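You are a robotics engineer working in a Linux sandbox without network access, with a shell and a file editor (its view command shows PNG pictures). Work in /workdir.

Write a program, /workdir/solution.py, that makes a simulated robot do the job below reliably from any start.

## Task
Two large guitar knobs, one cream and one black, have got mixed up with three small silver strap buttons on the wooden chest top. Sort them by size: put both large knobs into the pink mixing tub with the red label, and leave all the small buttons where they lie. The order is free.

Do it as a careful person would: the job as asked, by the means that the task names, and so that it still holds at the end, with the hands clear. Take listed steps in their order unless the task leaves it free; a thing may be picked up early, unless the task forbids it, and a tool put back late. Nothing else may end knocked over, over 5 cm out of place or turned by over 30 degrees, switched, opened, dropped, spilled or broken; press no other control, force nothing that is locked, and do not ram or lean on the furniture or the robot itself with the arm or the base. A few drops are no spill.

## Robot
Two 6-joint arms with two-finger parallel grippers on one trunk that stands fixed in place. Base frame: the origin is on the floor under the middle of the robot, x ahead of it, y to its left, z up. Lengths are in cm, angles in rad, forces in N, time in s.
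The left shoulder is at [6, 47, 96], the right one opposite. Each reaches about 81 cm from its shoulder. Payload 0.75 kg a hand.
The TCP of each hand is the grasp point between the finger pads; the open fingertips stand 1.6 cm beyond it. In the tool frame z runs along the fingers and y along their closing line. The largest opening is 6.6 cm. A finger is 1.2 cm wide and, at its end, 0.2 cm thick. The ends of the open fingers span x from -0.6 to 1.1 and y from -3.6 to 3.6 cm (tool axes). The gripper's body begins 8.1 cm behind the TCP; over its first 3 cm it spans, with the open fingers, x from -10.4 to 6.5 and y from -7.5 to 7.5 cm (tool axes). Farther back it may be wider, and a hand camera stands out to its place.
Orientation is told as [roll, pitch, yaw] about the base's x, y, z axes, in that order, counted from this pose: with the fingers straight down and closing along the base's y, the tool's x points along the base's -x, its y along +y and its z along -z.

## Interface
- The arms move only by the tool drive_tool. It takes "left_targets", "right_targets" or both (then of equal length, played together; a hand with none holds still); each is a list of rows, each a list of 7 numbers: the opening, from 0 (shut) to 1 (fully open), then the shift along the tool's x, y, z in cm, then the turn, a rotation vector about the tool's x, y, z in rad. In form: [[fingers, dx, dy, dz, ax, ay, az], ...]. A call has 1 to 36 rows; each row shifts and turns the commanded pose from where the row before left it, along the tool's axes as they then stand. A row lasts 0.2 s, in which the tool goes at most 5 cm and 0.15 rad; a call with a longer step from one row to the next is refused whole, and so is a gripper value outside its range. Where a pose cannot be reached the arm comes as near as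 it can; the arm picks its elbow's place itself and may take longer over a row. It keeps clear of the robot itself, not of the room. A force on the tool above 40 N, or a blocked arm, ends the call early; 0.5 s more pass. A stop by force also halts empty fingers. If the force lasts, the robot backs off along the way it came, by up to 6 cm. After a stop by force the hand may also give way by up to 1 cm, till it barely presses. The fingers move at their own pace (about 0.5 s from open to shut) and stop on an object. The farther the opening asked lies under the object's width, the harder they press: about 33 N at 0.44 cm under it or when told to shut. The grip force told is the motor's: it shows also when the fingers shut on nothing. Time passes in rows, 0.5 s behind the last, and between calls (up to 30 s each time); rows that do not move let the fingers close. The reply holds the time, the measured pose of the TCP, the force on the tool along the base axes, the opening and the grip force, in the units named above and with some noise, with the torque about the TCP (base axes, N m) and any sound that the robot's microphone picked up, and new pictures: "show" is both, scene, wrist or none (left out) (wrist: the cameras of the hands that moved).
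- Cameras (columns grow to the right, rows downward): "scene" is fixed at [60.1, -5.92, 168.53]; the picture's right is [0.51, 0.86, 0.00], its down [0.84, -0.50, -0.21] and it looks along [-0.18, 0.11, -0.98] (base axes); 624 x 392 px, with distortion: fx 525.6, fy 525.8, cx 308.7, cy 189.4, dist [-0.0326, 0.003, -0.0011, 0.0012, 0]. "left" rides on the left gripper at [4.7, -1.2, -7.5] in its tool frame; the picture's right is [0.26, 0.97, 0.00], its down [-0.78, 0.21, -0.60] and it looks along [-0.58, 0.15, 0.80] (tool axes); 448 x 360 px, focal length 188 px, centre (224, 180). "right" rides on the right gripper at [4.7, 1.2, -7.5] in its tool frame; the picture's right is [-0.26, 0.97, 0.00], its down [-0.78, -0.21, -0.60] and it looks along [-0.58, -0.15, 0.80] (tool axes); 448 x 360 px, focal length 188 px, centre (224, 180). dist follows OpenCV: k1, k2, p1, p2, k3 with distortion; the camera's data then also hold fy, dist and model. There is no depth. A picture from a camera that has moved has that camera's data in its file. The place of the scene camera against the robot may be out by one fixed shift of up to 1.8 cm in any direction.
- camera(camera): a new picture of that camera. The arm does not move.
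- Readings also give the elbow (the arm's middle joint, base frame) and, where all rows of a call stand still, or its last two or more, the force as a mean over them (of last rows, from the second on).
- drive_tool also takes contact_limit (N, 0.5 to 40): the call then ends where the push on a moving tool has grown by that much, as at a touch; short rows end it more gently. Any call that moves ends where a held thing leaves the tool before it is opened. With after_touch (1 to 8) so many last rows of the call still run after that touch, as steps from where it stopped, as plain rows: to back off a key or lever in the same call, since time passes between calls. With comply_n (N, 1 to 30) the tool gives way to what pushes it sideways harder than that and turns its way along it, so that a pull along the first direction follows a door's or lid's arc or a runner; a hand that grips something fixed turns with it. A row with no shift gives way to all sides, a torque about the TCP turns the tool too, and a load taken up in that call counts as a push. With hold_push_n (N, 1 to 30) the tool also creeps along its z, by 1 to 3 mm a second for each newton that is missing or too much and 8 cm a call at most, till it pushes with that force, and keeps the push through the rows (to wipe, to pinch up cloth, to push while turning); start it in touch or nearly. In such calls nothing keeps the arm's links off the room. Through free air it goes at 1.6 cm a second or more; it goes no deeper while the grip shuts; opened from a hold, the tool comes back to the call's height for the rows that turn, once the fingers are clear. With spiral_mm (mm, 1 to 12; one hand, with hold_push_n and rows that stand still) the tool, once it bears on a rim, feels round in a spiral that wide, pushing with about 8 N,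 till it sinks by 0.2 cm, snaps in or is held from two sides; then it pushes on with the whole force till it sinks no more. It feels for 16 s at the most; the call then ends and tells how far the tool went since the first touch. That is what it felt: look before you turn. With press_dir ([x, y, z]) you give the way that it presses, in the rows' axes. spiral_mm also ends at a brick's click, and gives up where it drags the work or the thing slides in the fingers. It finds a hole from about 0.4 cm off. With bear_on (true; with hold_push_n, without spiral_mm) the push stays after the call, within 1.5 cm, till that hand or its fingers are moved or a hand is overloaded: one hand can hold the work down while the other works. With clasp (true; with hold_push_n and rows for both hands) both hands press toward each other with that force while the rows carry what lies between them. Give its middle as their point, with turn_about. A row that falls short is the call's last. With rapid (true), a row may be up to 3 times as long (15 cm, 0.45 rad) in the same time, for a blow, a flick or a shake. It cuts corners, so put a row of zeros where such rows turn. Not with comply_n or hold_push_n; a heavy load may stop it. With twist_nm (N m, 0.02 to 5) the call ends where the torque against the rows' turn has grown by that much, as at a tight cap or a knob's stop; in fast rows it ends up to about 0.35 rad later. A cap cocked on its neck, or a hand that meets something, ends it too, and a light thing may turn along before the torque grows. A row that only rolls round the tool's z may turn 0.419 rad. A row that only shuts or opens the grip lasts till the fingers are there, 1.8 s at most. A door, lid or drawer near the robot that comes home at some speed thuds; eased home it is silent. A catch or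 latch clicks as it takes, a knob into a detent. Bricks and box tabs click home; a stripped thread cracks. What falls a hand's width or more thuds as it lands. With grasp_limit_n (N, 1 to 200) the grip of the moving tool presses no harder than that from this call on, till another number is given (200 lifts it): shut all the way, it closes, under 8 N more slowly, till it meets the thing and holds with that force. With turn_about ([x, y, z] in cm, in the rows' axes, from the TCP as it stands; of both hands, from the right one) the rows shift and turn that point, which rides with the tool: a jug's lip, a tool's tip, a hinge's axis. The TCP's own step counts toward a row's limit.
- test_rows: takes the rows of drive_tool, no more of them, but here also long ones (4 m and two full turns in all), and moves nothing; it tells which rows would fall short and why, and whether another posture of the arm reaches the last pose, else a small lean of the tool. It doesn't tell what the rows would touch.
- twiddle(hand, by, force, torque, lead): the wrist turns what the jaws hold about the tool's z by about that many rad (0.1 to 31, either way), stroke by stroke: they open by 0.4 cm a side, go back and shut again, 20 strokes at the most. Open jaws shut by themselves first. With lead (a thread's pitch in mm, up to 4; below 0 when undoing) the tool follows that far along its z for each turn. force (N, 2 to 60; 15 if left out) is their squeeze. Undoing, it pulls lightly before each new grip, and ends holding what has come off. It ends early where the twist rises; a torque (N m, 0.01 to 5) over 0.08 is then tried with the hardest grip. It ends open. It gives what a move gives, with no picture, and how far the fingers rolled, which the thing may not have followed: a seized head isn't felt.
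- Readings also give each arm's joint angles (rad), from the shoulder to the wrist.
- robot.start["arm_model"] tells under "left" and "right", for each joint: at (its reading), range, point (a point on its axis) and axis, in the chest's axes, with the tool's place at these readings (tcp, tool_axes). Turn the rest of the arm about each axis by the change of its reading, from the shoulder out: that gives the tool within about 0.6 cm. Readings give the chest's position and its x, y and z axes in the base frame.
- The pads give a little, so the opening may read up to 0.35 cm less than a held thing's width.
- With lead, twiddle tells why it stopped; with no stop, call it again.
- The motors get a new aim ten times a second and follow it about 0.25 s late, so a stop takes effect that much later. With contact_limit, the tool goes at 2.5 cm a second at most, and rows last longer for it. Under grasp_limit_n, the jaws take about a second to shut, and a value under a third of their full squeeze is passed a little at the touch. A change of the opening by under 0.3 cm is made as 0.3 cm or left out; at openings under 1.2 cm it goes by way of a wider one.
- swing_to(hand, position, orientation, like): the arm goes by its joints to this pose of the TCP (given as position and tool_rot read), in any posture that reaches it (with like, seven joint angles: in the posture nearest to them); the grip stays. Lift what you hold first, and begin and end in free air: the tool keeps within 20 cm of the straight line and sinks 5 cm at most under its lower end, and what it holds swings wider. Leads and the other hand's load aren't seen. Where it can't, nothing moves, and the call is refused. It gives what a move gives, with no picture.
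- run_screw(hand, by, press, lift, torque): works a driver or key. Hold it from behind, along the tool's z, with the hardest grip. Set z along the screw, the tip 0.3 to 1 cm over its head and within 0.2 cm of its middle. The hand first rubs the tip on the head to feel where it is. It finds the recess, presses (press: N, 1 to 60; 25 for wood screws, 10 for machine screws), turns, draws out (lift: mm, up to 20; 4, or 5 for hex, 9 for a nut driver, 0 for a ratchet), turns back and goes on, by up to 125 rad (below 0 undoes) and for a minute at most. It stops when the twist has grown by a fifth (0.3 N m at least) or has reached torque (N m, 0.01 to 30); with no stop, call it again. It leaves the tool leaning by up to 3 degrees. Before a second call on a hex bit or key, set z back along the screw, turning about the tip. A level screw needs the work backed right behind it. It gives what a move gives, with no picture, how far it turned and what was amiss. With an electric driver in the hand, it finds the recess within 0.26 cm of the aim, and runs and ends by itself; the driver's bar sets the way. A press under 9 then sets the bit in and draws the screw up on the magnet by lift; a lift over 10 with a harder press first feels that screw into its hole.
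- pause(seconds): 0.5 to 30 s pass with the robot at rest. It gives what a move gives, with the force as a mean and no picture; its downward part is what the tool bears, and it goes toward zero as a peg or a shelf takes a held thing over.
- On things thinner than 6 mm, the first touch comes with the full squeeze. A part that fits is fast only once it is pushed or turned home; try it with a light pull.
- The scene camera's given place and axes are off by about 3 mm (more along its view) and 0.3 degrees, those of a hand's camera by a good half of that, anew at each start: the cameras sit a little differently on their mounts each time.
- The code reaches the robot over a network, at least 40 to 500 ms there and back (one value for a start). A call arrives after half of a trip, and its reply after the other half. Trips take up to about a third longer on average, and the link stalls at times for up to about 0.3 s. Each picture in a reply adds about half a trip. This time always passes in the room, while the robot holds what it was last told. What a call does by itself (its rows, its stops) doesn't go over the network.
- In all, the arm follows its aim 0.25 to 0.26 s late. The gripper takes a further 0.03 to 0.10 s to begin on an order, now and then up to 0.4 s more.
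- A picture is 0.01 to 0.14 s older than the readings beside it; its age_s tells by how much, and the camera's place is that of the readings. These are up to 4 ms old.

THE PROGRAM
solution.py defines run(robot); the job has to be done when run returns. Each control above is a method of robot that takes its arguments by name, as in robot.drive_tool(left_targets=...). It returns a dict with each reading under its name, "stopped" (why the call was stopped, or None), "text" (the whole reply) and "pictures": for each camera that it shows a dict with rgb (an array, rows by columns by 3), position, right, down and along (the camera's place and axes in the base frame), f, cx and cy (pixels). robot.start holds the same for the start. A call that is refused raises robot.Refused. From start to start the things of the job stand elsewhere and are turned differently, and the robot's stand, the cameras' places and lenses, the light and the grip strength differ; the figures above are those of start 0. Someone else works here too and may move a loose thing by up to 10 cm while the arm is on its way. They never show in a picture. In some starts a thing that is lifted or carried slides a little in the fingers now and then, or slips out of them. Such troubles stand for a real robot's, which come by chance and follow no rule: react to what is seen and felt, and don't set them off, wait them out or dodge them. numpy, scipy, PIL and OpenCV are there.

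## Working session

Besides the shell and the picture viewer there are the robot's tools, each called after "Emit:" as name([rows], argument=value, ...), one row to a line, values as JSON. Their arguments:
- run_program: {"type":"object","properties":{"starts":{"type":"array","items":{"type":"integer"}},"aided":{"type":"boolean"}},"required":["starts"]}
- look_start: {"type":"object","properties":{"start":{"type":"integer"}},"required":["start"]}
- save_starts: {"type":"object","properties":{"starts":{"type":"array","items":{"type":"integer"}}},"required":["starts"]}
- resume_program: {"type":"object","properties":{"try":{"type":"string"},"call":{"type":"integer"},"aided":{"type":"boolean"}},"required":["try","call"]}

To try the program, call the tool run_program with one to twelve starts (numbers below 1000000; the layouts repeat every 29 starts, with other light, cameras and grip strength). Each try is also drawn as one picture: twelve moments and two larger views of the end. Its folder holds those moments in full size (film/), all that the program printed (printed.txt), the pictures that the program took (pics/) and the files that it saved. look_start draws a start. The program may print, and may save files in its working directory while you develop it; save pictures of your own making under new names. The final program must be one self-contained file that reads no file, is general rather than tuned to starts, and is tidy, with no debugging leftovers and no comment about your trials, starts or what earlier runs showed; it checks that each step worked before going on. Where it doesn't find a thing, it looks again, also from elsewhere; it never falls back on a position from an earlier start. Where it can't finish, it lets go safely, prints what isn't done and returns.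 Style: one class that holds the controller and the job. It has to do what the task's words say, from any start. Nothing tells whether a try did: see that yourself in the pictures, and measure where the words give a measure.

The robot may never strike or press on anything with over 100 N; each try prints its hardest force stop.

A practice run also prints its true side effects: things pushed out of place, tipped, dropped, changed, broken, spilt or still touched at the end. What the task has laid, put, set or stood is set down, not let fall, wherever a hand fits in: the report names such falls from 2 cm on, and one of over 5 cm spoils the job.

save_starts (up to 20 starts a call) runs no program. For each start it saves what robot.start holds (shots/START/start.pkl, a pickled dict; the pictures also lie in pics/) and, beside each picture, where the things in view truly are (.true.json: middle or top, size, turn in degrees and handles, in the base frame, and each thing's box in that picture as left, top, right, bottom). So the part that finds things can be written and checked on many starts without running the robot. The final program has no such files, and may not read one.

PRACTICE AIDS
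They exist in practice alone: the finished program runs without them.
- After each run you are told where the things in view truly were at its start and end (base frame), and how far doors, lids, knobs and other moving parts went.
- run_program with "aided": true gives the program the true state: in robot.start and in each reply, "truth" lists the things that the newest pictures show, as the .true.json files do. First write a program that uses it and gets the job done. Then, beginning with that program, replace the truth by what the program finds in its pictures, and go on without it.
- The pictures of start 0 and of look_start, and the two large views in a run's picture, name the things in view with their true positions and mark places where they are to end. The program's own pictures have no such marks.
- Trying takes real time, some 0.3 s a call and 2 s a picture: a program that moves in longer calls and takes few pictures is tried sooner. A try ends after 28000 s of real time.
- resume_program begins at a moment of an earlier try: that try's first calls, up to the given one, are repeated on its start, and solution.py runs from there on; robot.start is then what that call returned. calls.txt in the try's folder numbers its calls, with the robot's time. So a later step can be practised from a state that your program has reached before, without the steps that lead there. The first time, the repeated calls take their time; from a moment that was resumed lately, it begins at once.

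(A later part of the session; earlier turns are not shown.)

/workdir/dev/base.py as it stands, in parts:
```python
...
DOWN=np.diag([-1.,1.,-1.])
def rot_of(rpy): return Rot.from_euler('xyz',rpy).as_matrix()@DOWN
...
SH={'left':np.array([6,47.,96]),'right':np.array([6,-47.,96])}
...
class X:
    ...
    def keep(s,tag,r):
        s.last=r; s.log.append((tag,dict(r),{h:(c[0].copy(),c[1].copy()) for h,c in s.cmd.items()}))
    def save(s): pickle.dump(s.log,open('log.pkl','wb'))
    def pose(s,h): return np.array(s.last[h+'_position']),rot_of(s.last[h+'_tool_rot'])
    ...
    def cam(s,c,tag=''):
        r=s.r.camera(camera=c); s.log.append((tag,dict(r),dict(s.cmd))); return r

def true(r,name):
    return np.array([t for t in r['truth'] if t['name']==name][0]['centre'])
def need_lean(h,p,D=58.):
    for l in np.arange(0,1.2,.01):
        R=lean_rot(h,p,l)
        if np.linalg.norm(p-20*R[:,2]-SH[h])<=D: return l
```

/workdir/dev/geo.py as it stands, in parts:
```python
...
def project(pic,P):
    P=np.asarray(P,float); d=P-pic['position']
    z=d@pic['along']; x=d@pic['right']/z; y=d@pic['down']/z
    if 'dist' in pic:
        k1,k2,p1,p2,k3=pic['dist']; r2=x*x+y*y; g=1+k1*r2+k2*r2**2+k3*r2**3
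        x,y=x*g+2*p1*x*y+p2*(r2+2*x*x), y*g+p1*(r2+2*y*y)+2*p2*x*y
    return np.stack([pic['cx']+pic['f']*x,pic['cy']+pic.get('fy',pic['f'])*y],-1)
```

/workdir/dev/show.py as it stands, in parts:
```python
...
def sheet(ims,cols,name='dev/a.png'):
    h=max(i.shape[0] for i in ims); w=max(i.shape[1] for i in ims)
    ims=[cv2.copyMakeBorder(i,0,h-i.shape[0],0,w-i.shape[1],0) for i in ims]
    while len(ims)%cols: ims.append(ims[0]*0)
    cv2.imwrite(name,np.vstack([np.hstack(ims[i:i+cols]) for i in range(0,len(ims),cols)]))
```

View /workdir/dev/a.png

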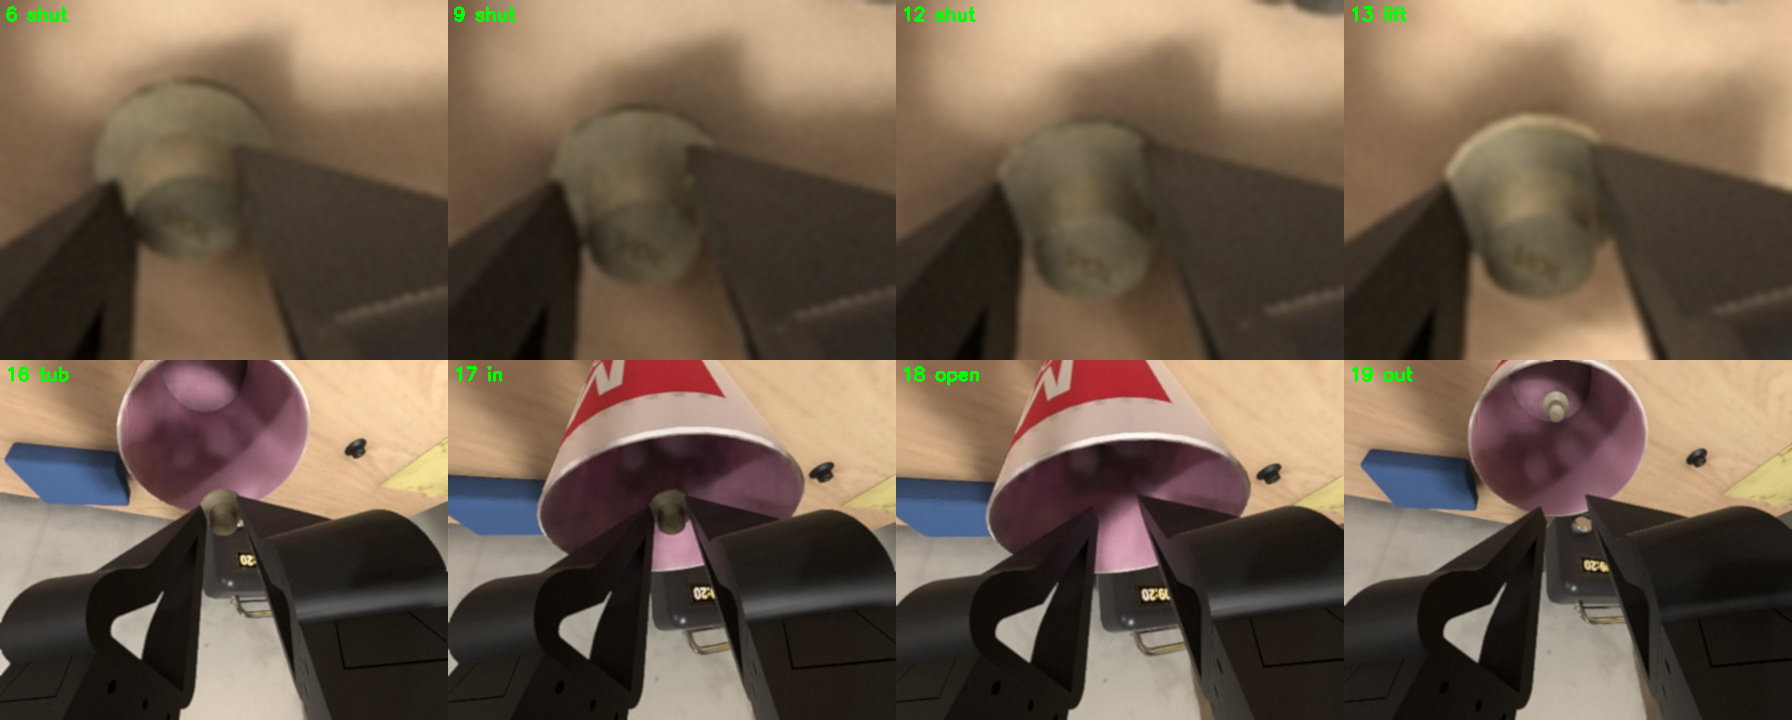

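```bash
cd /workdir; cat > dev/stat.py <<'E'
import sys,json;sys.path.insert(0,'dev')
from base import *; from geo import *; from show import *
out=[]
for i in range(40):
    d=pickle.load(open(f'shots/{i}/start.pkl','rb')); pic=d['pictures']['scene']
    T=json.load(open(f'shots/{i}/pics/000_scene.true.json'))['things']
    t=[t for t in T if t['name']=='cream volume knob'][0]
    b=t['box']; u=np.array([(b[0]+b[2])/2,(b[1]+b[3])/2])
    im=cv2.getRectSubPix(pic['rgb'],(41,41),tuple(map(float,u)))
    yy,xx=np.mgrid[-20:21,-20:21]; r=np.hypot(xx,yy)
    k=np.median(im[r<5],0); w=np.median(im[(r>11)&(r<16)],0)
    lk,lw=np.log(k),np.log(w)
    print(i,k,w,'G/R %.3f B/G %.3f | wood G/R %.3f B/G %.3f'%((lk-lw)[1]-(lk-lw)[0],(lk-lw)[2]-(lk-lw)[1],lw[1]-lw[0],lw[2]-lw[1]))
    out.append(cv2.resize(im[:,:,::-1],None,fx=4,fy=4,interpolation=cv2.INTER_CUBIC))
sheet(out,10)
E
python3 dev/stat.py 2>&1 | tail -42; mv dev/stat.py dev/cstat.py
```

```text
0 [185. 162. 121.] [184.5 152.  119.5] G/R 0.061 B/G -0.051 | wood G/R -0.194 B/G -0.241
1 [155. 131.  87.] [168.5 131.   95. ] G/R 0.084 B/G -0.088 | wood G/R -0.252 B/G -0.321
2 [188. 176. 136.] [183. 155. 120.] G/R 0.100 B/G -0.002 | wood G/R -0.166 B/G -0.256
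3 [186. 166. 130.] [173. 136. 106.] G/R 0.127 B/G 0.005 | wood G/R -0.241 B/G -0.249
4 [225. 209. 177.] [222.5 190.  164. ] G/R 0.084 B/G -0.019 | wood G/R -0.158 B/G -0.147
5 [185. 179. 141.] [180. 157. 126.] G/R 0.104 B/G -0.019 | wood G/R -0.137 B/G -0.220
6 [220. 210. 171.] [218. 190. 156.] G/R 0.091 B/G -0.008 | wood G/R -0.137 B/G -0.197
7 [245. 242. 205.] [245. 224. 193.] G/R 0.077 B/G -0.017 | wood G/R -0.090 B/G -0.149
8 [151. 136. 108.] [160.5 131.  107.5] G/R 0.098 B/G -0.033 | wood G/R -0.203 B/G -0.198
9 [191. 184. 155.] [195. 172. 147.] G/R 0.088 B/G -0.014 | wood G/R -0.126 B/G -0.157
10 [185. 165. 125.] [192. 159. 123.] G/R 0.074 B/G -0.021 | wood G/R -0.189 B/G -0.257
11 [221. 193. 147.] [206. 161. 122.] G/R 0.111 B/G 0.005 | wood G/R -0.246 B/G -0.277
12 [211. 186. 149.] [196.5 159.  132. ] G/R 0.086 B/G -0.036 | wood G/R -0.212 B/G -0.186
13 [182. 162. 119.] [193. 159. 122.] G/R 0.077 B/G -0.044 | wood G/R -0.194 B/G -0.265
14 [204. 192. 148.] [214. 188. 156.] G/R 0.069 B/G -0.074 | wood G/R -0.130 B/G -0.187
15 [160. 136. 105.] [159. 123.  96.] G/R 0.094 B/G -0.011 | wood G/R -0.257 B/G -0.248
16 [185. 173. 142.] [177. 149. 121.] G/R 0.105 B/G 0.011 | wood G/R -0.172 B/G -0.208
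17 [221. 207. 164.] [221. 186. 148.] G/R 0.107 B/G -0.004 | wood G/R -0.172 B/G -0.229
18 [207. 183. 133.] [219. 185. 151.] G/R 0.045 B/G -0.116 | wood G/R -0.169 B/G -0.203
19 [246. 218. 167.] [240. 190. 144.] G/R 0.113 B/G 0.011 | wood G/R -0.234 B/G -0.277
20 [187. 164. 130.] [188. 155. 126.] G/R 0.062 B/G -0.025 | wood G/R -0.193 B/G -0.207
21 [195. 191. 157.] [188.  169.  137.5] G/R 0.086 B/G 0.010 | wood G/R -0.107 B/G -0.206
22 [157. 137. 100.] [162.5 130.   98. ] G/R 0.087 B/G -0.032 | wood G/R -0.223 B/G -0.283
23 [167. 145. 106.] [145. 111.  81.] G/R 0.126 B/G 0.002 | wood G/R -0.267 B/G -0.315
24 [212. 186. 138.] [206. 165. 125.] G/R 0.091 B/G -0.021 | wood G/R -0.222 B/G -0.278
25 [157. 143. 109.] [144. 117.  90.] G/R 0.114 B/G -0.009 | wood G/R -0.208 B/G -0.262
26 [204. 196. 160.] [212. 187. 155.] G/R 0.085 B/G -0.015 | wood G/R -0.125 B/G -0.188
27 [237. 217. 177.] [242. 197. 160.] G/R 0.118 B/G 0.004 | wood G/R -0.206 B/G -0.208
28 [194. 184. 140.] [197. 172. 134.] G/R 0.083 B/G -0.024 | wood G/R -0.136 B/G -0.250
29 [229. 215. 171.] [225. 195. 164.] G/R 0.080 B/G -0.056 | wood G/R -0.143 B/G -0.173
30 [186. 175. 140.] [184. 159. 129.] G/R 0.085 B/G -0.014 | wood G/R -0.146 B/G -0.209
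31 [184. 166. 121.] [185.  153.5 114. ] G/R 0.084 B/G -0.019 | wood G/R -0.187 B/G -0.298
32 [229. 202. 159.] [209. 165. 127.] G/R 0.111 B/G 0.022 | wood G/R -0.236 B/G -0.262
33 [182. 168. 132.] [180. 151. 117.] G/R 0.096 B/G 0.014 | wood G/R -0.176 B/G -0.255
34 [200. 192. 153.] [195. 169. 135.] G/R 0.102 B/G -0.002 | wood G/R -0.143 B/G -0.225
35 [208. 186. 141.] [214.5 179.  142. ] G/R 0.069 B/G -0.045 | wood G/R -0.181 B/G -0.232
36 [241. 228. 176.] [241. 210. 161.] G/R 0.082 B/G 0.007 | wood G/R -0.138 B/G -0.266
37 [159. 134.  95.] [193. 153. 117.] G/R 0.061 B/G -0.076 | wood G/R -0.232 B/G -0.268
38 [134. 112.  79.] [127.   94.   65.5] G/R 0.122 B/G 0.012 | wood G/R -0.301 B/G -0.361
39 [164. 149. 112.] [171. 145. 112.] G/R 0.069 B/G -0.027 | wood G/R -0.165 B/G -0.258
```

View /workdir/dev/a.png

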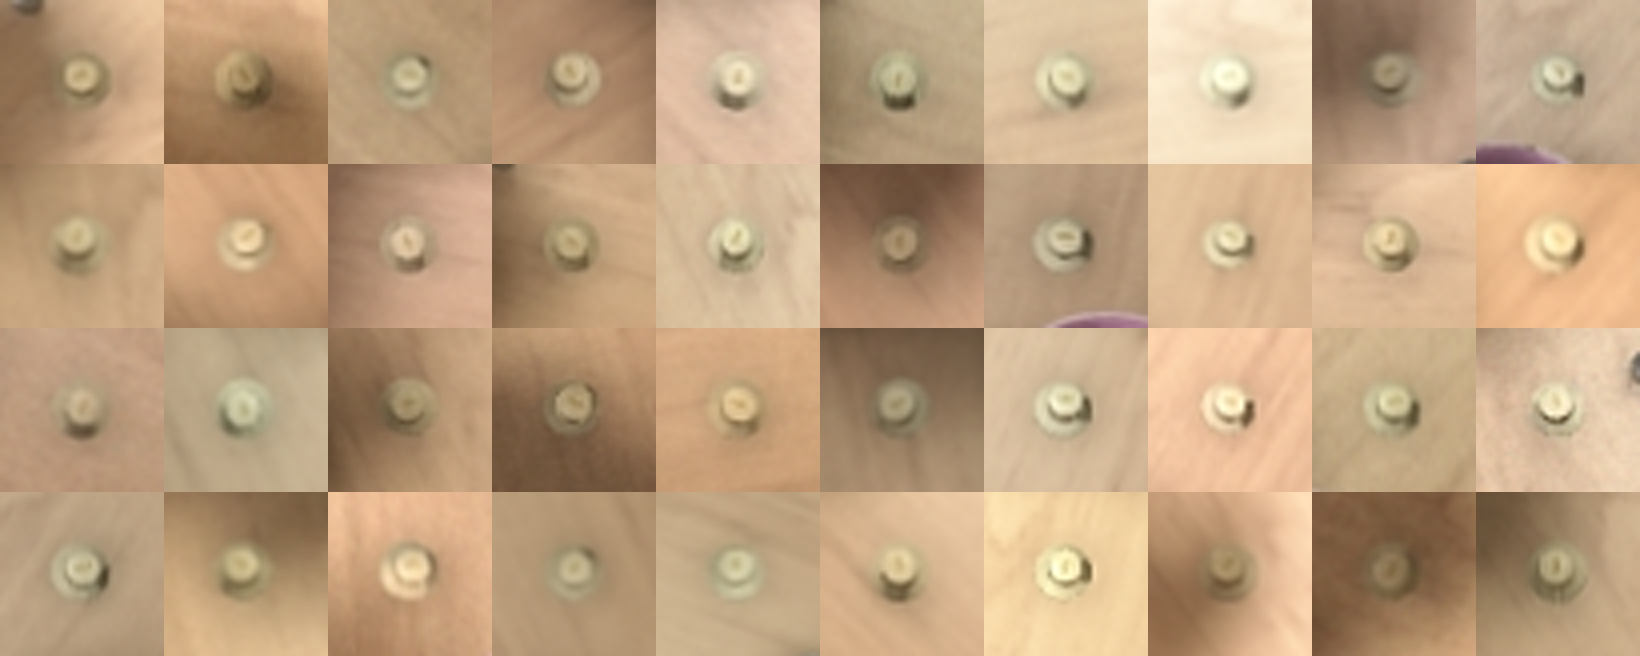

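```bash
cd /workdir; cat > dev/gmap.py <<'E'
import sys,json;sys.path.insert(0,'dev')
from base import *; from geo import *; from show import *
out=[]
for i in [1,7,18,19,20,37]:
    d=pickle.load(open(f'shots/{i}/start.pkl','rb')); pic=d['pictures']['scene']
    X,Y=np.meshgrid(np.arange(25,85,.2),np.arange(-35,55,.2),indexing='ij')
    uv=project(pic,np.dstack([X,Y,X*0+75.7])).astype('float32')
    im=cv2.remap(pic['rgb'],uv[...,0],uv[...,1],cv2.INTER_LINEAR)
    l=np.log(cv2.GaussianBlur(im.astype('float32'),(0,0),1)+6)
    g=l[...,1]-.56*l[...,0]-.44*l[...,2]; g-=np.median(g[100:200,150:300])
    s=l[...,0]-l[...,2]; s-=np.median(s[100:200,150:300])
    out+= [im[:,:,::-1],cv2.cvtColor(np.clip(128+g*1500,0,255).astype('uint8'),8),cv2.cvtColor(np.clip(128+s*300,0,255).astype('uint8'),8)]
out=[out[3*j+k] for half in (0,3) for j in range(half,half+3) for k in range(3)]
sheet([out[k] for k in [0,1,2,3,6,7,8,4,9,10,11,5,12,13,15,16]],4)
E
python3 dev/gmap.py
```

```text
(no output)
```

View /workdir/dev/a.png

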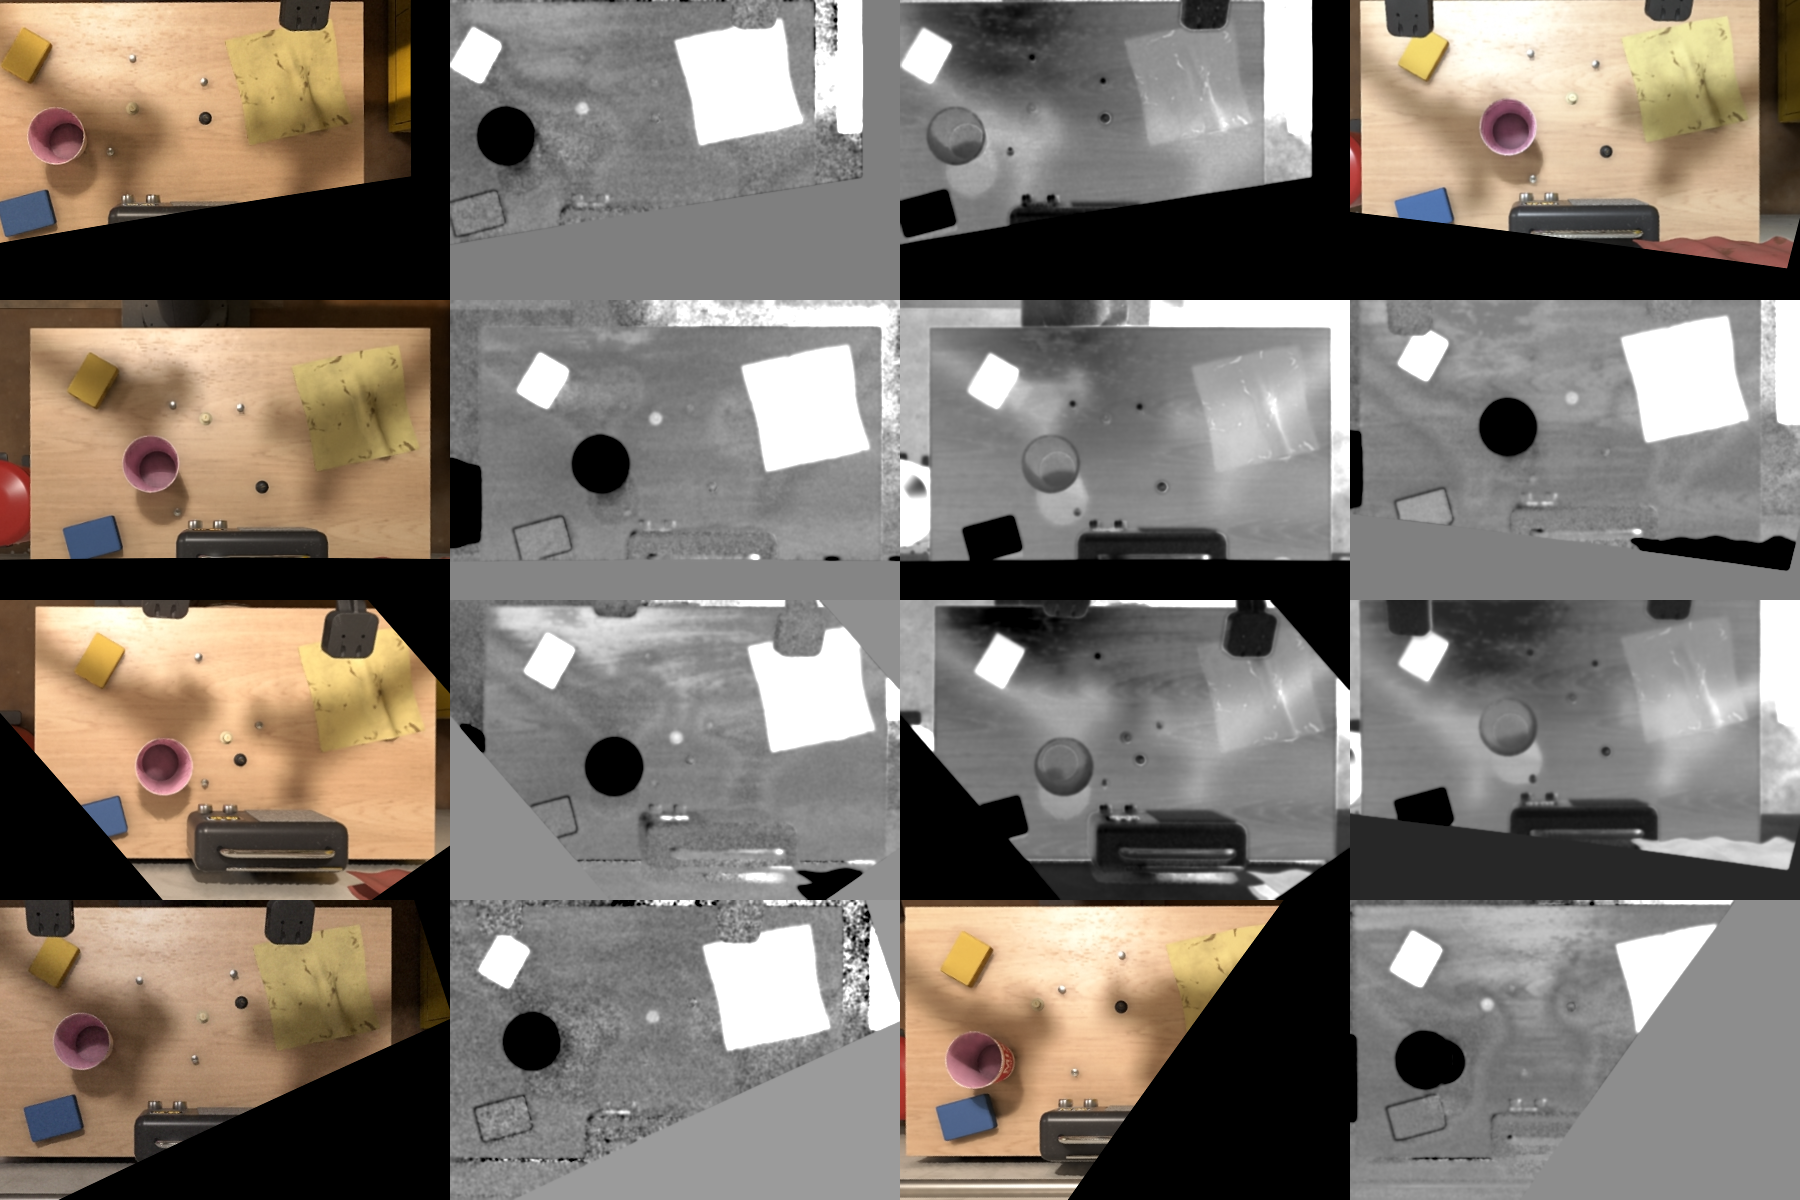

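```bash
cd /workdir; cat > dev/kin.py <<'E'
UPPER,FORE,HAND,KINK=30.594,30.0,20.0,0.1974
TOOL=np.array([[0,0,1.],[0,1,0],[-1,0,0]])
def fk(h,q):
    a=q[1]+KINK; b=q[1]+q[2]
    r=UPPER*np.sin(a)+FORE*np.sin(b); z=UPPER*np.cos(a)+FORE*np.cos(b)
    R=(Rot.from_euler('ZY',[q[0],b-np.pi/2])*Rot.from_euler('XYX',q[3:])).as_matrix()@TOOL
    return SH[h]+[r*np.cos(q[0]),r*np.sin(q[0]),z]+HAND*R[:,2],R
def ik(h,p,R):
    d=p-HAND*R[:,2]-SH[h]; r=np.hypot(d[0],d[1]); psi=np.arctan2(d[1],d[0])
    bend=np.arccos(np.clip((d@d-UPPER**2-FORE**2)/(2*UPPER*FORE),-1,1))
    a=np.arctan2(r,d[2])-np.arctan2(FORE*np.sin(bend),UPPER+FORE*np.cos(bend))
    w=Rot.from_euler('ZY',[psi,a+bend-np.pi/2]).inv()*Rot.from_matrix(R@TOOL.T)
    return np.array([psi,a-KINK,bend+KINK,*w.as_euler('XYX')])
def qread(h,r):
    q=np.delete(r[h+'_joint angles'],2)
    return q*([-1,1,1,-1,1,-1] if h=='left' else 1)
def att(h,p,lean,off,flip):
    hd=np.arctan2(p[1]-SH[h][1],p[0]-SH[h][0])
    return Rot.from_euler('ZYZ',[hd+off,-lean,np.pi*flip]).as_matrix()@DOWN
E
python3 -c "
exec(open('dev/base.py').read()); exec(open('dev/kin.py').read())
for run in ['003_start0','005_start0']:
  L=pickle.load(open(f'runs/{run}/log.pkl','rb'))
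  for tag,r,c in L[::4]:
    if 't' not in r: continue
    for h in SH:
        p=np.array(r[h+'_position']);R=rot_of(r[h+'_tool_rot']); q=qread(h,r); p2,R2=fk(h,q)
        print(h,(p2-p).round(2),Rot.from_matrix(R2@R.T).as_rotvec().round(3),(ik(h,p,R)-q).round(3))
" | tail -12
cat dev/base.py dev/kin.py - > solution.py <<'E'
def play(x,h,qs,tag,grip=1.,hold=0,**k):
    p0,R0=x.cmd[h]; rows=[]
    for q in qs:
        p,R=fk(h,q); rows.append([grip,*map(float,R0.T@(p-p0)),*map(float,Rot.from_matrix(R0.T@R).as_rotvec())]); p0,R0=p,R
    rows+=[[grip,0,0,0,0,0,0]]*hold
    x.cmd[h]=(p0,R0)
    for i in range(0,len(rows),36):
        r=x.r.drive_tool(**{h+'_targets':rows[i:i+36]},**(k if i+36>=len(rows) else {})); x.keep(tag,r)
        ex=[l for l in r['text'].split('\n') if not l.startswith(('left_','right_','chest','t:')) and 'joints allow' not in l]
        if ex: print(ex)
    return r
def jgo(x,h,p,R,tag,**k):
    q0=ik(h,*x.cmd[h]); q1=ik(h,np.array(p,float),R); m0=qread(h,x.last)
    n=1
    while True:
        qs=[q0+(q1-q0)*(i+1)/n for i in range(n)]; P=[fk(h,q) for q in [q0]+qs]
        if all(np.linalg.norm(a[0]-b[0])<3 and Rot.from_matrix(a[1].T@b[1]).magnitude()<.14 for a,b in zip(P,P[1:])): break
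        n+=1
    r=play(x,h,qs,tag,**k); m=qread(h,r)
    print(h[0],tag,'dq',((m-m0)*1000).round().astype(int),'lag',((q1-m)*1000).round().astype(int),'perr',(x.pose(h)[0]-p).round(2),'F',r[h+'_wrist_force'],'q',m.round(2))
def run(robot):
    x=X(robot)
    for h,s in (('left',1),('right',-1)):
        p=np.array([36,s*42,104.]); jgo(x,h,p,att(h,p,.5,0,0),'park')
    x.cam('scene','survey')
    tub=true(robot.start,'stained mixing tub')
    for h,s,name in (('left',1,'black volume knob'),('right',-1,'stained mixing tub')):
        k=true(robot.start,name); off=-.3*s
        t=np.array([k[0],k[1],93.]); l=need_lean(h,t)+.03; R=att(h,t,l,off,1)
        p=np.array([36,s*42,104.]); jgo(x,h,p,att(h,p,.5,off,1),'roll')
        jgo(x,h,t,R,'go',show='wrist')
        rad=np.array([*(t-SH[h])[:2],0]); rad/=np.linalg.norm(rad); tan=np.cross([0,0,1],rad)
        for d in ([0,0,4],[0,0,0],-3*rad,[0,0,0],3*tan,[0,0,0],-3*tan,[0,0,0]):
            jgo(x,h,t+d,R,'wig',hold=1)
        for z in ([86,83,80,78.5] if h=='left' else [90,88]):
            jgo(x,h,[t[0],t[1],z],R,'down',hold=1,show='wrist',grip=.68 if h=='left' else .3)
        jgo(x,h,t+[0,0,2],R,'up',show='wrist')
        jgo(x,h,p,att(h,p,.5,off,1),'back')
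    x.save()
E
```

```text
left [ 0.04 -0.01 -0.06] [0.    0.002 0.   ] [-0.001 -0.003  0.001  0.001 -0.    -0.001]
right [ 0.02  0.07 -0.05] [ 0. -0. -0.] [-0.    -0.002  0.002  0.     0.001 -0.   ]
left [ 0.04 -0.03  0.02] [0.    0.001 0.   ] [ 0.    -0.002  0.003  0.    -0.001  0.   ]
right [-0.03 -0.   -0.12] [-0.003  0.002  0.001] [-0.    -0.004  0.004  0.    -0.004  0.   ]
left [ 0.01 -0.03  0.01] [ 0.001 -0.    -0.002] [ 0.001 -0.001  0.001 -0.001 -0.    -0.001]
right [-0.03  0.01 -0.1 ] [-0.002  0.001  0.002] [-0.001 -0.003  0.003  0.    -0.002  0.001]
left [ 0.01 -0.02 -0.04] [-0.001  0.002 -0.   ] [-0.001 -0.002  0.     0.002 -0.    -0.001]
right [ 0.01  0.03 -0.09] [-0.     0.001 -0.   ] [-0.    -0.003  0.003 -0.    -0.001 -0.   ]
left [ 0.03 -0.02 -0.05] [ 0.     0.002 -0.   ] [ 0.    -0.002  0.     0.     0.    -0.   ]
right [ 0.03  0.07 -0.04] [ 0.    -0.     0.002] [-0.    -0.004  0.006 -0.001 -0.001  0.002]
left [ 0.02 -0.   -0.06] [-0.001  0.004 -0.   ] [-0.002 -0.002  0.     0.002 -0.001 -0.002]
right [ 0.    0.03 -0.04] [-0.     0.    -0.001] [-0.001 -0.001  0.     0.     0.    -0.001]
```

Emit:
run_program(starts=[6,20], aided=true)

```text
start 6: the program ran to its end; ended at 60 s after 33 calls; force stops 0; side effects: none; picture: runs/006_start6/film.png
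truly, at the start (base frame, cm): cream volume knob middle [51.4, 0.5, 75.7], turned 60.0 degrees; stained mixing tub middle [56.2, -16.9, 80.8], turned -101.0 degrees; black volume knob middle [54.9, 7.2, 75.7], turned -171.0 degrees; chrome strap button middle [43.0, 6.2, 75.6], turned -152.0 degrees; chrome strap button middle [59.2, -5.2, 75.6], turned 40.0 degrees; chrome strap button middle [43.5, -8.4, 75.6], turned 41.0 degrees; yellow sanding sponge middle [37.0, -25.0, 76.3]; tack cloth middle [42.0, 27.1, 75.2], its own corners [[29.5, 35.4, 75.1], [33.8, 14.2, 75.1], [54.7, 19.1, 75.3], [50.3, 39.6, 75.1]], 95% lying open; red wiping rag middle [70.0, 18.5, 116.3], its own corners [[68.7, 28.5, 106.4], [69.0, 9.3, 106.6], [70.9, 9.4, 106.8], [70.5, 28.1, 107.1]], 8% lying open; shop radio volume knob middle [65.1, -0.2, 80.6], turned to 0.0 degrees (shut 0.0, open 270.0); shop radio tuning knob middle [65.1, -4.9, 80.6], turned to 0.0 degrees (shut 0.0, open 270.0); top template chest drawer middle [44.4, 2.0, 64.7], slid to 0.0 (shut 0.0, open 39.3); shop radio middle [70.2, 5.0, 84.6], turned -90.0 degrees; blue foam pad middle [68.0, -25.0, 76.5]
truly, at the end (base frame, cm): cream volume knob middle [51.4, 0.5, 75.7], turned 60.0 degrees; stained mixing tub middle [56.2, -16.9, 80.8], turned -101.0 degrees; black volume knob middle [54.9, 7.2, 75.7], turned -171.0 degrees; chrome strap button middle [43.0, 6.2, 75.6], turned -152.0 degrees; chrome strap button middle [59.2, -5.2, 75.6], turned 40.0 degrees; chrome strap button middle [43.5, -8.4, 75.6], turned 41.0 degrees; yellow sanding sponge middle [37.0, -25.0, 76.3]; tack cloth middle [42.0, 27.1, 75.2], its own corners [[29.5, 35.4, 75.1], [33.8, 14.2, 75.1], [54.7, 19.1, 75.3], [50.3, 39.6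, 75.1]], 95% lying open; red wiping rag middle [70.0, 18.5, 116.3], its own corners [[68.7, 28.5, 106.4], [69.0, 9.3, 106.6], [70.9, 9.4, 106.8], [70.5, 28.1, 107.1]], 8% lying open
truly, parts that move: shop radio volume knob turns from 0 (shut) to 270 (open) degrees: 0 at the start, 0 to 0 on the way, 0 at the end; shop radio tuning knob turns from 0 (shut) to 270 (open) degrees: 0 at the start, 0 to 0 on the way, 0 at the end; top template chest drawer slides from 0 (shut) to 393 (open) mm: 0 at the start, 0 to 0 on the way, 0 at the end
5 -2.7 ]
l down dq [  0  21   7  -5 -29   7] lag [  0   7  15   8 -13  -4] perr [ 0.16 -0.29  0.95] F [3.6, -1.9, 5.8] q [-0.64  0.95  1.   -0.19  0.82 -2.7 ]
l up dq [   3  -96 -279   42  422  -80] lag [ -3 -54  31   9 -20  -2] perr [ 0.04 -0.01 -2.25] F [-2.1, 0.9, -7.8] q [-0.64  0.85  0.72 -0.15  1.24 -2.78]
l back dq [  615 -1315  1457  -114  -244   166] lag [ -9  -9   0  20  -3 -14] perr [ 0.03 -0.1  -0.21] F [11.4, -0.9, 6.1] q [-0.02 -0.46  2.17 -0.26  1.   -2.61]
r roll dq [-131   10  -12  244   47 2613] lag [ 14   8  -7 -23  -1  31] perr [-0.21 -0.04  0.03] F [-7.0, 0.6, -3.9] q [ 0.02 -0.48  2.18  0.26  1.    2.59]
r go dq [  498  1230 -1328  -200   361   220] lag [ 3  6 -2 -4 -1  2] perr [-0.01 -0.14  0.28] F [-22.1, -12.1, -5.3] q [0.52 0.75 0.85 0.06 1.36 2.81]
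r wig dq [   1    9 -143   -2  136   10] lag [ 2  6 -8 -3  4  0] perr [-0.07 -0.13  0.15] F [-23.7, -13.5, -7.2] q [0.52 0.76 0.71 0.06 1.49 2.82]
r wig dq [  -1   -2  143    0 -139   -5] lag [ 3 -1 -2 -2  2 -3] perr [ 0.01 -0.13 -0.05] F [9.1, 5.2, 4.7] q [0.52 0.76 0.85 0.06 1.35 2.82]
r wig dq [   0 -106  241    0 -103   -9] lag [  2 -34   6   0  -5  -3] perr [-0.04 -0.13 -1.59] F [21.8, 13.1, 1.9] q [0.52 0.65 1.09 0.06 1.25 2.81]
r wig dq [   0   99 -236    0  101    4] lag [ 3  6 -7 -2  4  2] perr [ 0.   -0.14  0.14] F [-22.9, -13.0, -4.8] q [0.52 0.75 0.86 0.06 1.35 2.81]
r wig dq [52  4 -7 -9  3 54] lag [ 5  4 -2 -3 -1  3] perr [ 0.06 -0.3   0.14] F [-4.8, -3.1, 1.2] q [0.57 0.75 0.85 0.05 1.35 2.87]
r wig dq [-47   0   0   7  -1 -47] lag [-2  2  0  0  2 -5] perr [-0.03  0.05  0.14] F [6.8, 3.8, 5.7] q [0.52 0.75 0.85 0.06 1.35 2.82]
r wig dq [-56  14 -17   9  10 -54] lag [-1 -4  2  1  2 -7] perr [ 0.04  0.08 -0.05] F [-24.2, -10.8, -4.5] q [0.47 0.77 0.83 0.07 1.36 2.76]
r wig dq [51  0  5 -5 -9 45] lag [  3 -12  12  -4   1   4] perr [ 0.24 -0.05 -0.22] F [9.1, 4.7, 5.4] q [0.52 0.77 0.84 0.06 1.35 2.81]
r down dq [ -2   0  84   5 -87  -4] lag [ 5  1  5 -8 -2  2] perr [ 0.13 -0.07  0.29] F [5.4, 2.5, 5.8] q [0.52 0.77 0.92 0.07 1.27 2.81]
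r down dq [  0  12  43   2 -57  -5] lag [ 5  3  3 -8  1  3] perr [ 0.11 -0.09  0.27] F [1.5, 0.5, 5.0] q [0.52 0.78 0.96 0.07 1.21 2.8 ]
r up dq [   2    4 -166   -6  204   11] lag [  3 -28 -16  -6   8   6] perr [-0.17 -0.19 -2.02] F [-1.7, -1.8, -7.9] q [0.52 0.78 0.8  0.07 1.41 2.81]
r back dq [ -480 -1243  1362   182  -410  -191] lag [ -4 -13  12  -6 -10   2] perr [0.11 0.24 0.  ] F [10.2, 0.5, 5.1] q [ 0.04 -0.46  2.16  0.25  1.    2.62]

start 20: the program ran to its end; ended at 63 s after 33 calls; force stops 0; side effects: none; picture: runs/006_start20/film.png
truly, at the start (base frame, cm): cream volume knob middle [48.0, 4.3, 75.7], turned -167.0 degrees; stained mixing tub middle [53.4, -17.4, 80.8], turned -32.0 degrees; black volume knob middle [45.1, 12.0, 75.7], turned -120.0 degrees; chrome strap button middle [39.5, 10.4, 75.6], turned -103.0 degrees; chrome strap button middle [56.4, 2.7, 75.6], turned -60.0 degrees; chrome strap button middle [40.9, -8.3, 75.6], turned -14.0 degrees; yellow sanding sponge middle [37.0, -25.0, 76.3]; tack cloth middle [42.0, 27.1, 75.2], its own corners [[29.5, 35.4, 75.1], [33.8, 14.2, 75.1], [54.7, 19.1, 75.3], [50.3, 39.6, 75.1]], 95% lying open; shop radio tuning knob middle [65.1, -4.9, 80.6], turned to 0.0 degrees (shut 0.0, open 270.0); shop radio volume knob middle [65.1, -0.2, 80.6], turned to 0.0 degrees (shut 0.0, open 270.0); top template chest drawer middle [44.4, 2.0, 64.7], slid to 0.0 (shut 0.0, open 39.3); shop radio middle [70.2, 5.0, 84.6], turned -90.0 degrees
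truly, at the end (base frame, cm): cream volume knob middle [48.0, 4.3, 75.7], turned -167.0 degrees; stained mixing tub middle [52.4, -25.4, 80.8], turned -32.0 degrees; black volume knob middle [45.1, 12.0, 75.7], turned -120.0 degrees; chrome strap button middle [39.5, 10.4, 75.6], turned -103.0 degrees; chrome strap button middle [56.4, 2.7, 75.6], turned -60.0 degrees; chrome strap button middle [40.9, -8.3, 75.6], turned -14.0 degrees; yellow sanding sponge middle [37.0, -25.0, 76.3]; tack cloth middle [42.0, 27.1, 75.2], its own corners [[29.5, 35.4, 75.1], [33.8, 14.2, 75.1], [54.7, 19.1, 75.3], [50.3, 39.6, 75.1]], 95% lying open
truly, parts that move: shop radio tuning knob turns from 0 (shut) to 270 (open) degrees: 0 at the start, 0 to 0 on the way, 0 at the end; shop radio volume knob turns from 0 (shut) to 270 (open) degrees: 0 at the start, 0 to 0 on the way, 0 at the end; top template chest drawer slides from 0 (shut) to 393 (open) mm: 0 at the start, 0 to 0 on the way, 0 at the end
  0  32   2   0 -30   0] lag [-3  7 14  9 -8 -4] perr [ 0.3  -0.32  0.87] F [1.6, -1.0, 5.5] q [-0.72  0.78  1.26 -0.02  1.05 -2.83]
l up dq [  -2 -145 -215    5  405   -7] lag [ -1 -34  -7   5   9  -1] perr [-0.1  -0.01 -1.93] F [-1.3, 1.3, -8.5] q [-0.73  0.64  1.05 -0.01  1.46 -2.84]
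l back dq [  710 -1091  1117  -257  -457   239] lag [-17 -20   7  29  -6 -26] perr [ 0.25  0.02 -0.27] F [12.7, -0.7, 5.6] q [-0.02 -0.45  2.17 -0.27  1.   -2.6 ]
r roll dq [-135    2   -7  246   44 2606] lag [  9  11 -10 -16   1  19] perr [-0.3   0.03  0.02] F [-8.6, 1.3, -5.5] q [ 0.02 -0.48  2.18  0.26  0.99  2.6 ]
r go dq [  524  1221 -1317  -232   482   225] lag [ 4  7 -7 -8  5  5] perr [-0.01 -0.07  0.31] F [-24.1, -15.3, -4.9] q [0.55 0.74 0.87 0.03 1.48 2.83]
r wig dq [   0   21 -175    0  155    5] lag [ 4 -5 19 -8 -9  3] perr [ 0.1  -0.03  0.35] F [-26.0, -16.3, -7.9] q [0.55 0.76 0.69 0.03 1.63 2.83]
r wig dq [   0    4  149    0 -136    0] lag [  4 -18  19  -8 -14   0] perr [ 0.07 -0.01 -0.29] F [14.5, 8.9, 4.3] q [0.55 0.76 0.84 0.03 1.49 2.83]
r wig dq [   0 -117  254    0 -115   -1] lag [  3 -39  12  -8  -8  -1] perr [-0.08 -0.03 -1.66] F [23.6, 14.6, 1.0] q [0.55 0.65 1.09 0.03 1.38 2.83]
r wig dq [   2   91 -230    0  101    1] lag [ 2  8 -5 -8  0  0] perr [-0.11 -0.08  0.38] F [-23.6, -15.3, -5.7] q [0.55 0.74 0.86 0.03 1.48 2.83]
r wig dq [ 52   8 -11  -2   2  53] lag [ 5  4  0 -9  0  2] perr [-0.02 -0.01  0.29] F [-23.4, -16.7, -5.5] q [0.6  0.74 0.85 0.02 1.48 2.89]
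r wig dq [-50   4  -8   0   3 -51] lag [ 0 -4 14 -6 -5 -2] perr [0.06 0.18 0.28] F [-24.2, -15.4, -5.1] q [0.55 0.75 0.84 0.02 1.48 2.84]
r wig dq [-55   3  -5   4   4 -54] lag [ 0 -1  9 -7 -4 -3] perr [-0.04  0.2   0.27] F [-24.6, -12.7, -5.2] q [0.5  0.75 0.84 0.03 1.49 2.78]
r wig dq [51  0  3  0  0 51] lag [  4  -7  16 -10  -9   1] perr [0.05 0.09 0.15] F [10.5, 5.0, 5.4] q [0.55 0.75 0.84 0.03 1.49 2.83]
r down dq [  2   5  72   0 -84   0] lag [  2   0  23 -10 -16  -1] perr [0.14 0.15 0.79] F [3.7, 1.8, 5.8] q [0.55 0.76 0.92 0.03 1.4  2.83]
r down dq [  0  13  47   0 -59  -2] lag [  2   2  17  -9 -12   0] perr [0.1  0.14 0.69] F [3.6, 2.6, 5.3] q [0.55 0.77 0.96 0.03 1.35 2.83]
r up dq [  -2   -4 -177    0  202    2] lag [  4 -21   8 -10  -2   2] perr [ 0.02  0.06 -0.91] F [-13.0, -8.6, -6.5] q [0.55 0.77 0.78 0.03 1.55 2.83]
r back dq [ -517 -1222  1383   227  -548  -217] lag [  2 -16   5 -13  -6   7] perr [ 0.1   0.19 -0.26] F [11.6, 1.0, 4.0] q [ 0.03 -0.46  2.17  0.26  1.    2.62]
```

```bash
cd /workdir; python3 -c "
import sys;sys.path.insert(0,'dev')
from base import *; from geo import *; from show import *
out=[]
for run in ['006_start6','006_start20']:
  L=pickle.load(open(f'runs/{run}/log.pkl','rb')); o=[]
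  for i,(tag,r,c) in enumerate(L):
    for h in SH:
      if h in r['pictures'] and i>0:
        pic=r['pictures'][h]; im=pic['rgb'][:,:,::-1].copy()
        for t in r['truth']:
          if 'volume knob' in t['name'] or 'button' in t['name']:
            u=project(pic,t['centre']); cv2.circle(im,tuple(int(v) for v in u),2,(0,0,255),-1)
        cv2.putText(im,f'{i} {tag}',(5,20),0,.6,(0,255,0),2); o.append(im)
  out+=[o[k] for k in (0,2,4,6,8)]; out.append(cv2.resize([r for t,r,c in L if t=='survey'][0]['pictures']['scene']['rgb'][:,:,::-1],(448,281)))
  print([(i,t['centre']) for i,(tag,r,c) in enumerate(L) for t in r['truth'] if 'tub' in t['name']][::3])
sheet(out,4)
"; head -c 1500 runs/006_start6/printed.txt
```

```text
[(0, [56.2, -16.9, 80.8]), (3, [56.2, -16.9, 80.8]), (6, [56.2, -16.9, 80.8]), (9, [56.2, -16.9, 80.8]), (12, [56.2, -16.9, 80.8]), (15, [56.2, -16.9, 80.8]), (18, [56.2, -16.9, 80.8]), (21, [56.2, -16.9, 80.8]), (24, [56.2, -16.9, 80.8]), (27, [56.2, -16.9, 80.8]), (30, [56.2, -16.9, 80.8]), (33, [56.2, -16.9, 80.8])]
[(0, [53.4, -17.4, 80.8]), (3, [53.4, -17.4, 80.8]), (6, [53.4, -17.4, 80.8]), (9, [53.4, -17.4, 80.8]), (12, [53.4, -17.4, 80.8]), (15, [53.4, -17.4, 80.8]), (18, [53.4, -17.4, 80.8]), (21, [52.9, -21.1, 80.8]), (24, [52.4, -25.4, 80.8]), (27, [52.4, -25.4, 80.8]), (30, [52.4, -25.4, 80.8]), (33, [52.4, -25.4, 80.8])]
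l park dq [ 755 -833 1064  -19 -726  926] lag [ -4 -19  13  21 -11 -10] perr [ 0.16 -0.24 -0.17] F [10.7, -2.9, 4.7] q [-0.16 -0.48  2.18 -0.02  0.96  0.01]
r park dq [-557 -625  766   17 -635 -729] lag [ 10 -14   9 -19 -11  19] perr [ 0.03  0.04 -0.19] F [9.7, 2.6, 5.0] q [ 0.16 -0.48  2.18  0.02  0.96 -0.02]
l roll dq [  135    -2     0  -240    40 -2616] lag [-14   8  -9  22   1 -26] perr [-0.2   0.05 -0.03] F [-2.5, -0.7, -2.4] q [-0.02 -0.48  2.18 -0.26  0.99 -2.6 ]
l go dq [ -618  1279 -1379   109   168  -162] lag [-5  0  9 12 -6 -8] perr [0.05 0.03 0.4 ] F [-21.0, 15.7, -4.5] q [-0.64  0.8   0.8  -0.16  1.16 -2.76]
l wig dq [   0   20 -169    7  148  -25] lag [ -5 -13  31  12 -15  -4] perr [ 0.15 -0.06  0.38] F [-26.7, 19.4, -7.7] q [-0.64  0.82  0.63 -0.15  1.31 -2.78]
l wig dq [   0  -11  150   -4 -136   19] lag [ -5  -9  28   9 -18  -2] perr [ 0.21 -0.03  0.47] F [7.3, -5.4, 6.1] q [-0.64  0.81  0.78 -0.15  1.17 -2.76]
l wig dq [   0 -117  284  -10 -131   27] lag [ -2 -36   6   9  -3  -7] perr [-0.08  0.09 -1.93] F [22.7, -17.3, -0.1] q [-0.64  0.69  1.07 -0.16  1.04 -2.74]
l wig dq [   0  100 -251    7  113  -20] lag [-5  8 -5 12  0 -9] perr [-0.04  0.1   0.43] F [-23.9, 18.2, -4.8] q [-0.64  0.79  0.82 -0.16  1.16 -2.76]
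l wig dq [ 51  21 -40 -18  27  49] lag [-2 -1 13 10 -9 -2] perr [ 0.03 -0.07  0.43] F [-25.8, 16.9, -5.2] q [-0.59  0.81  0.78 -0.17  1.18 -2.71]
l wig dq [-48  -4  12  16 -11 -47] lag [ -8  -9  23  14 -16 -11] perr [0.23 0.13 0.26] F [9.1, -7.0, 
```

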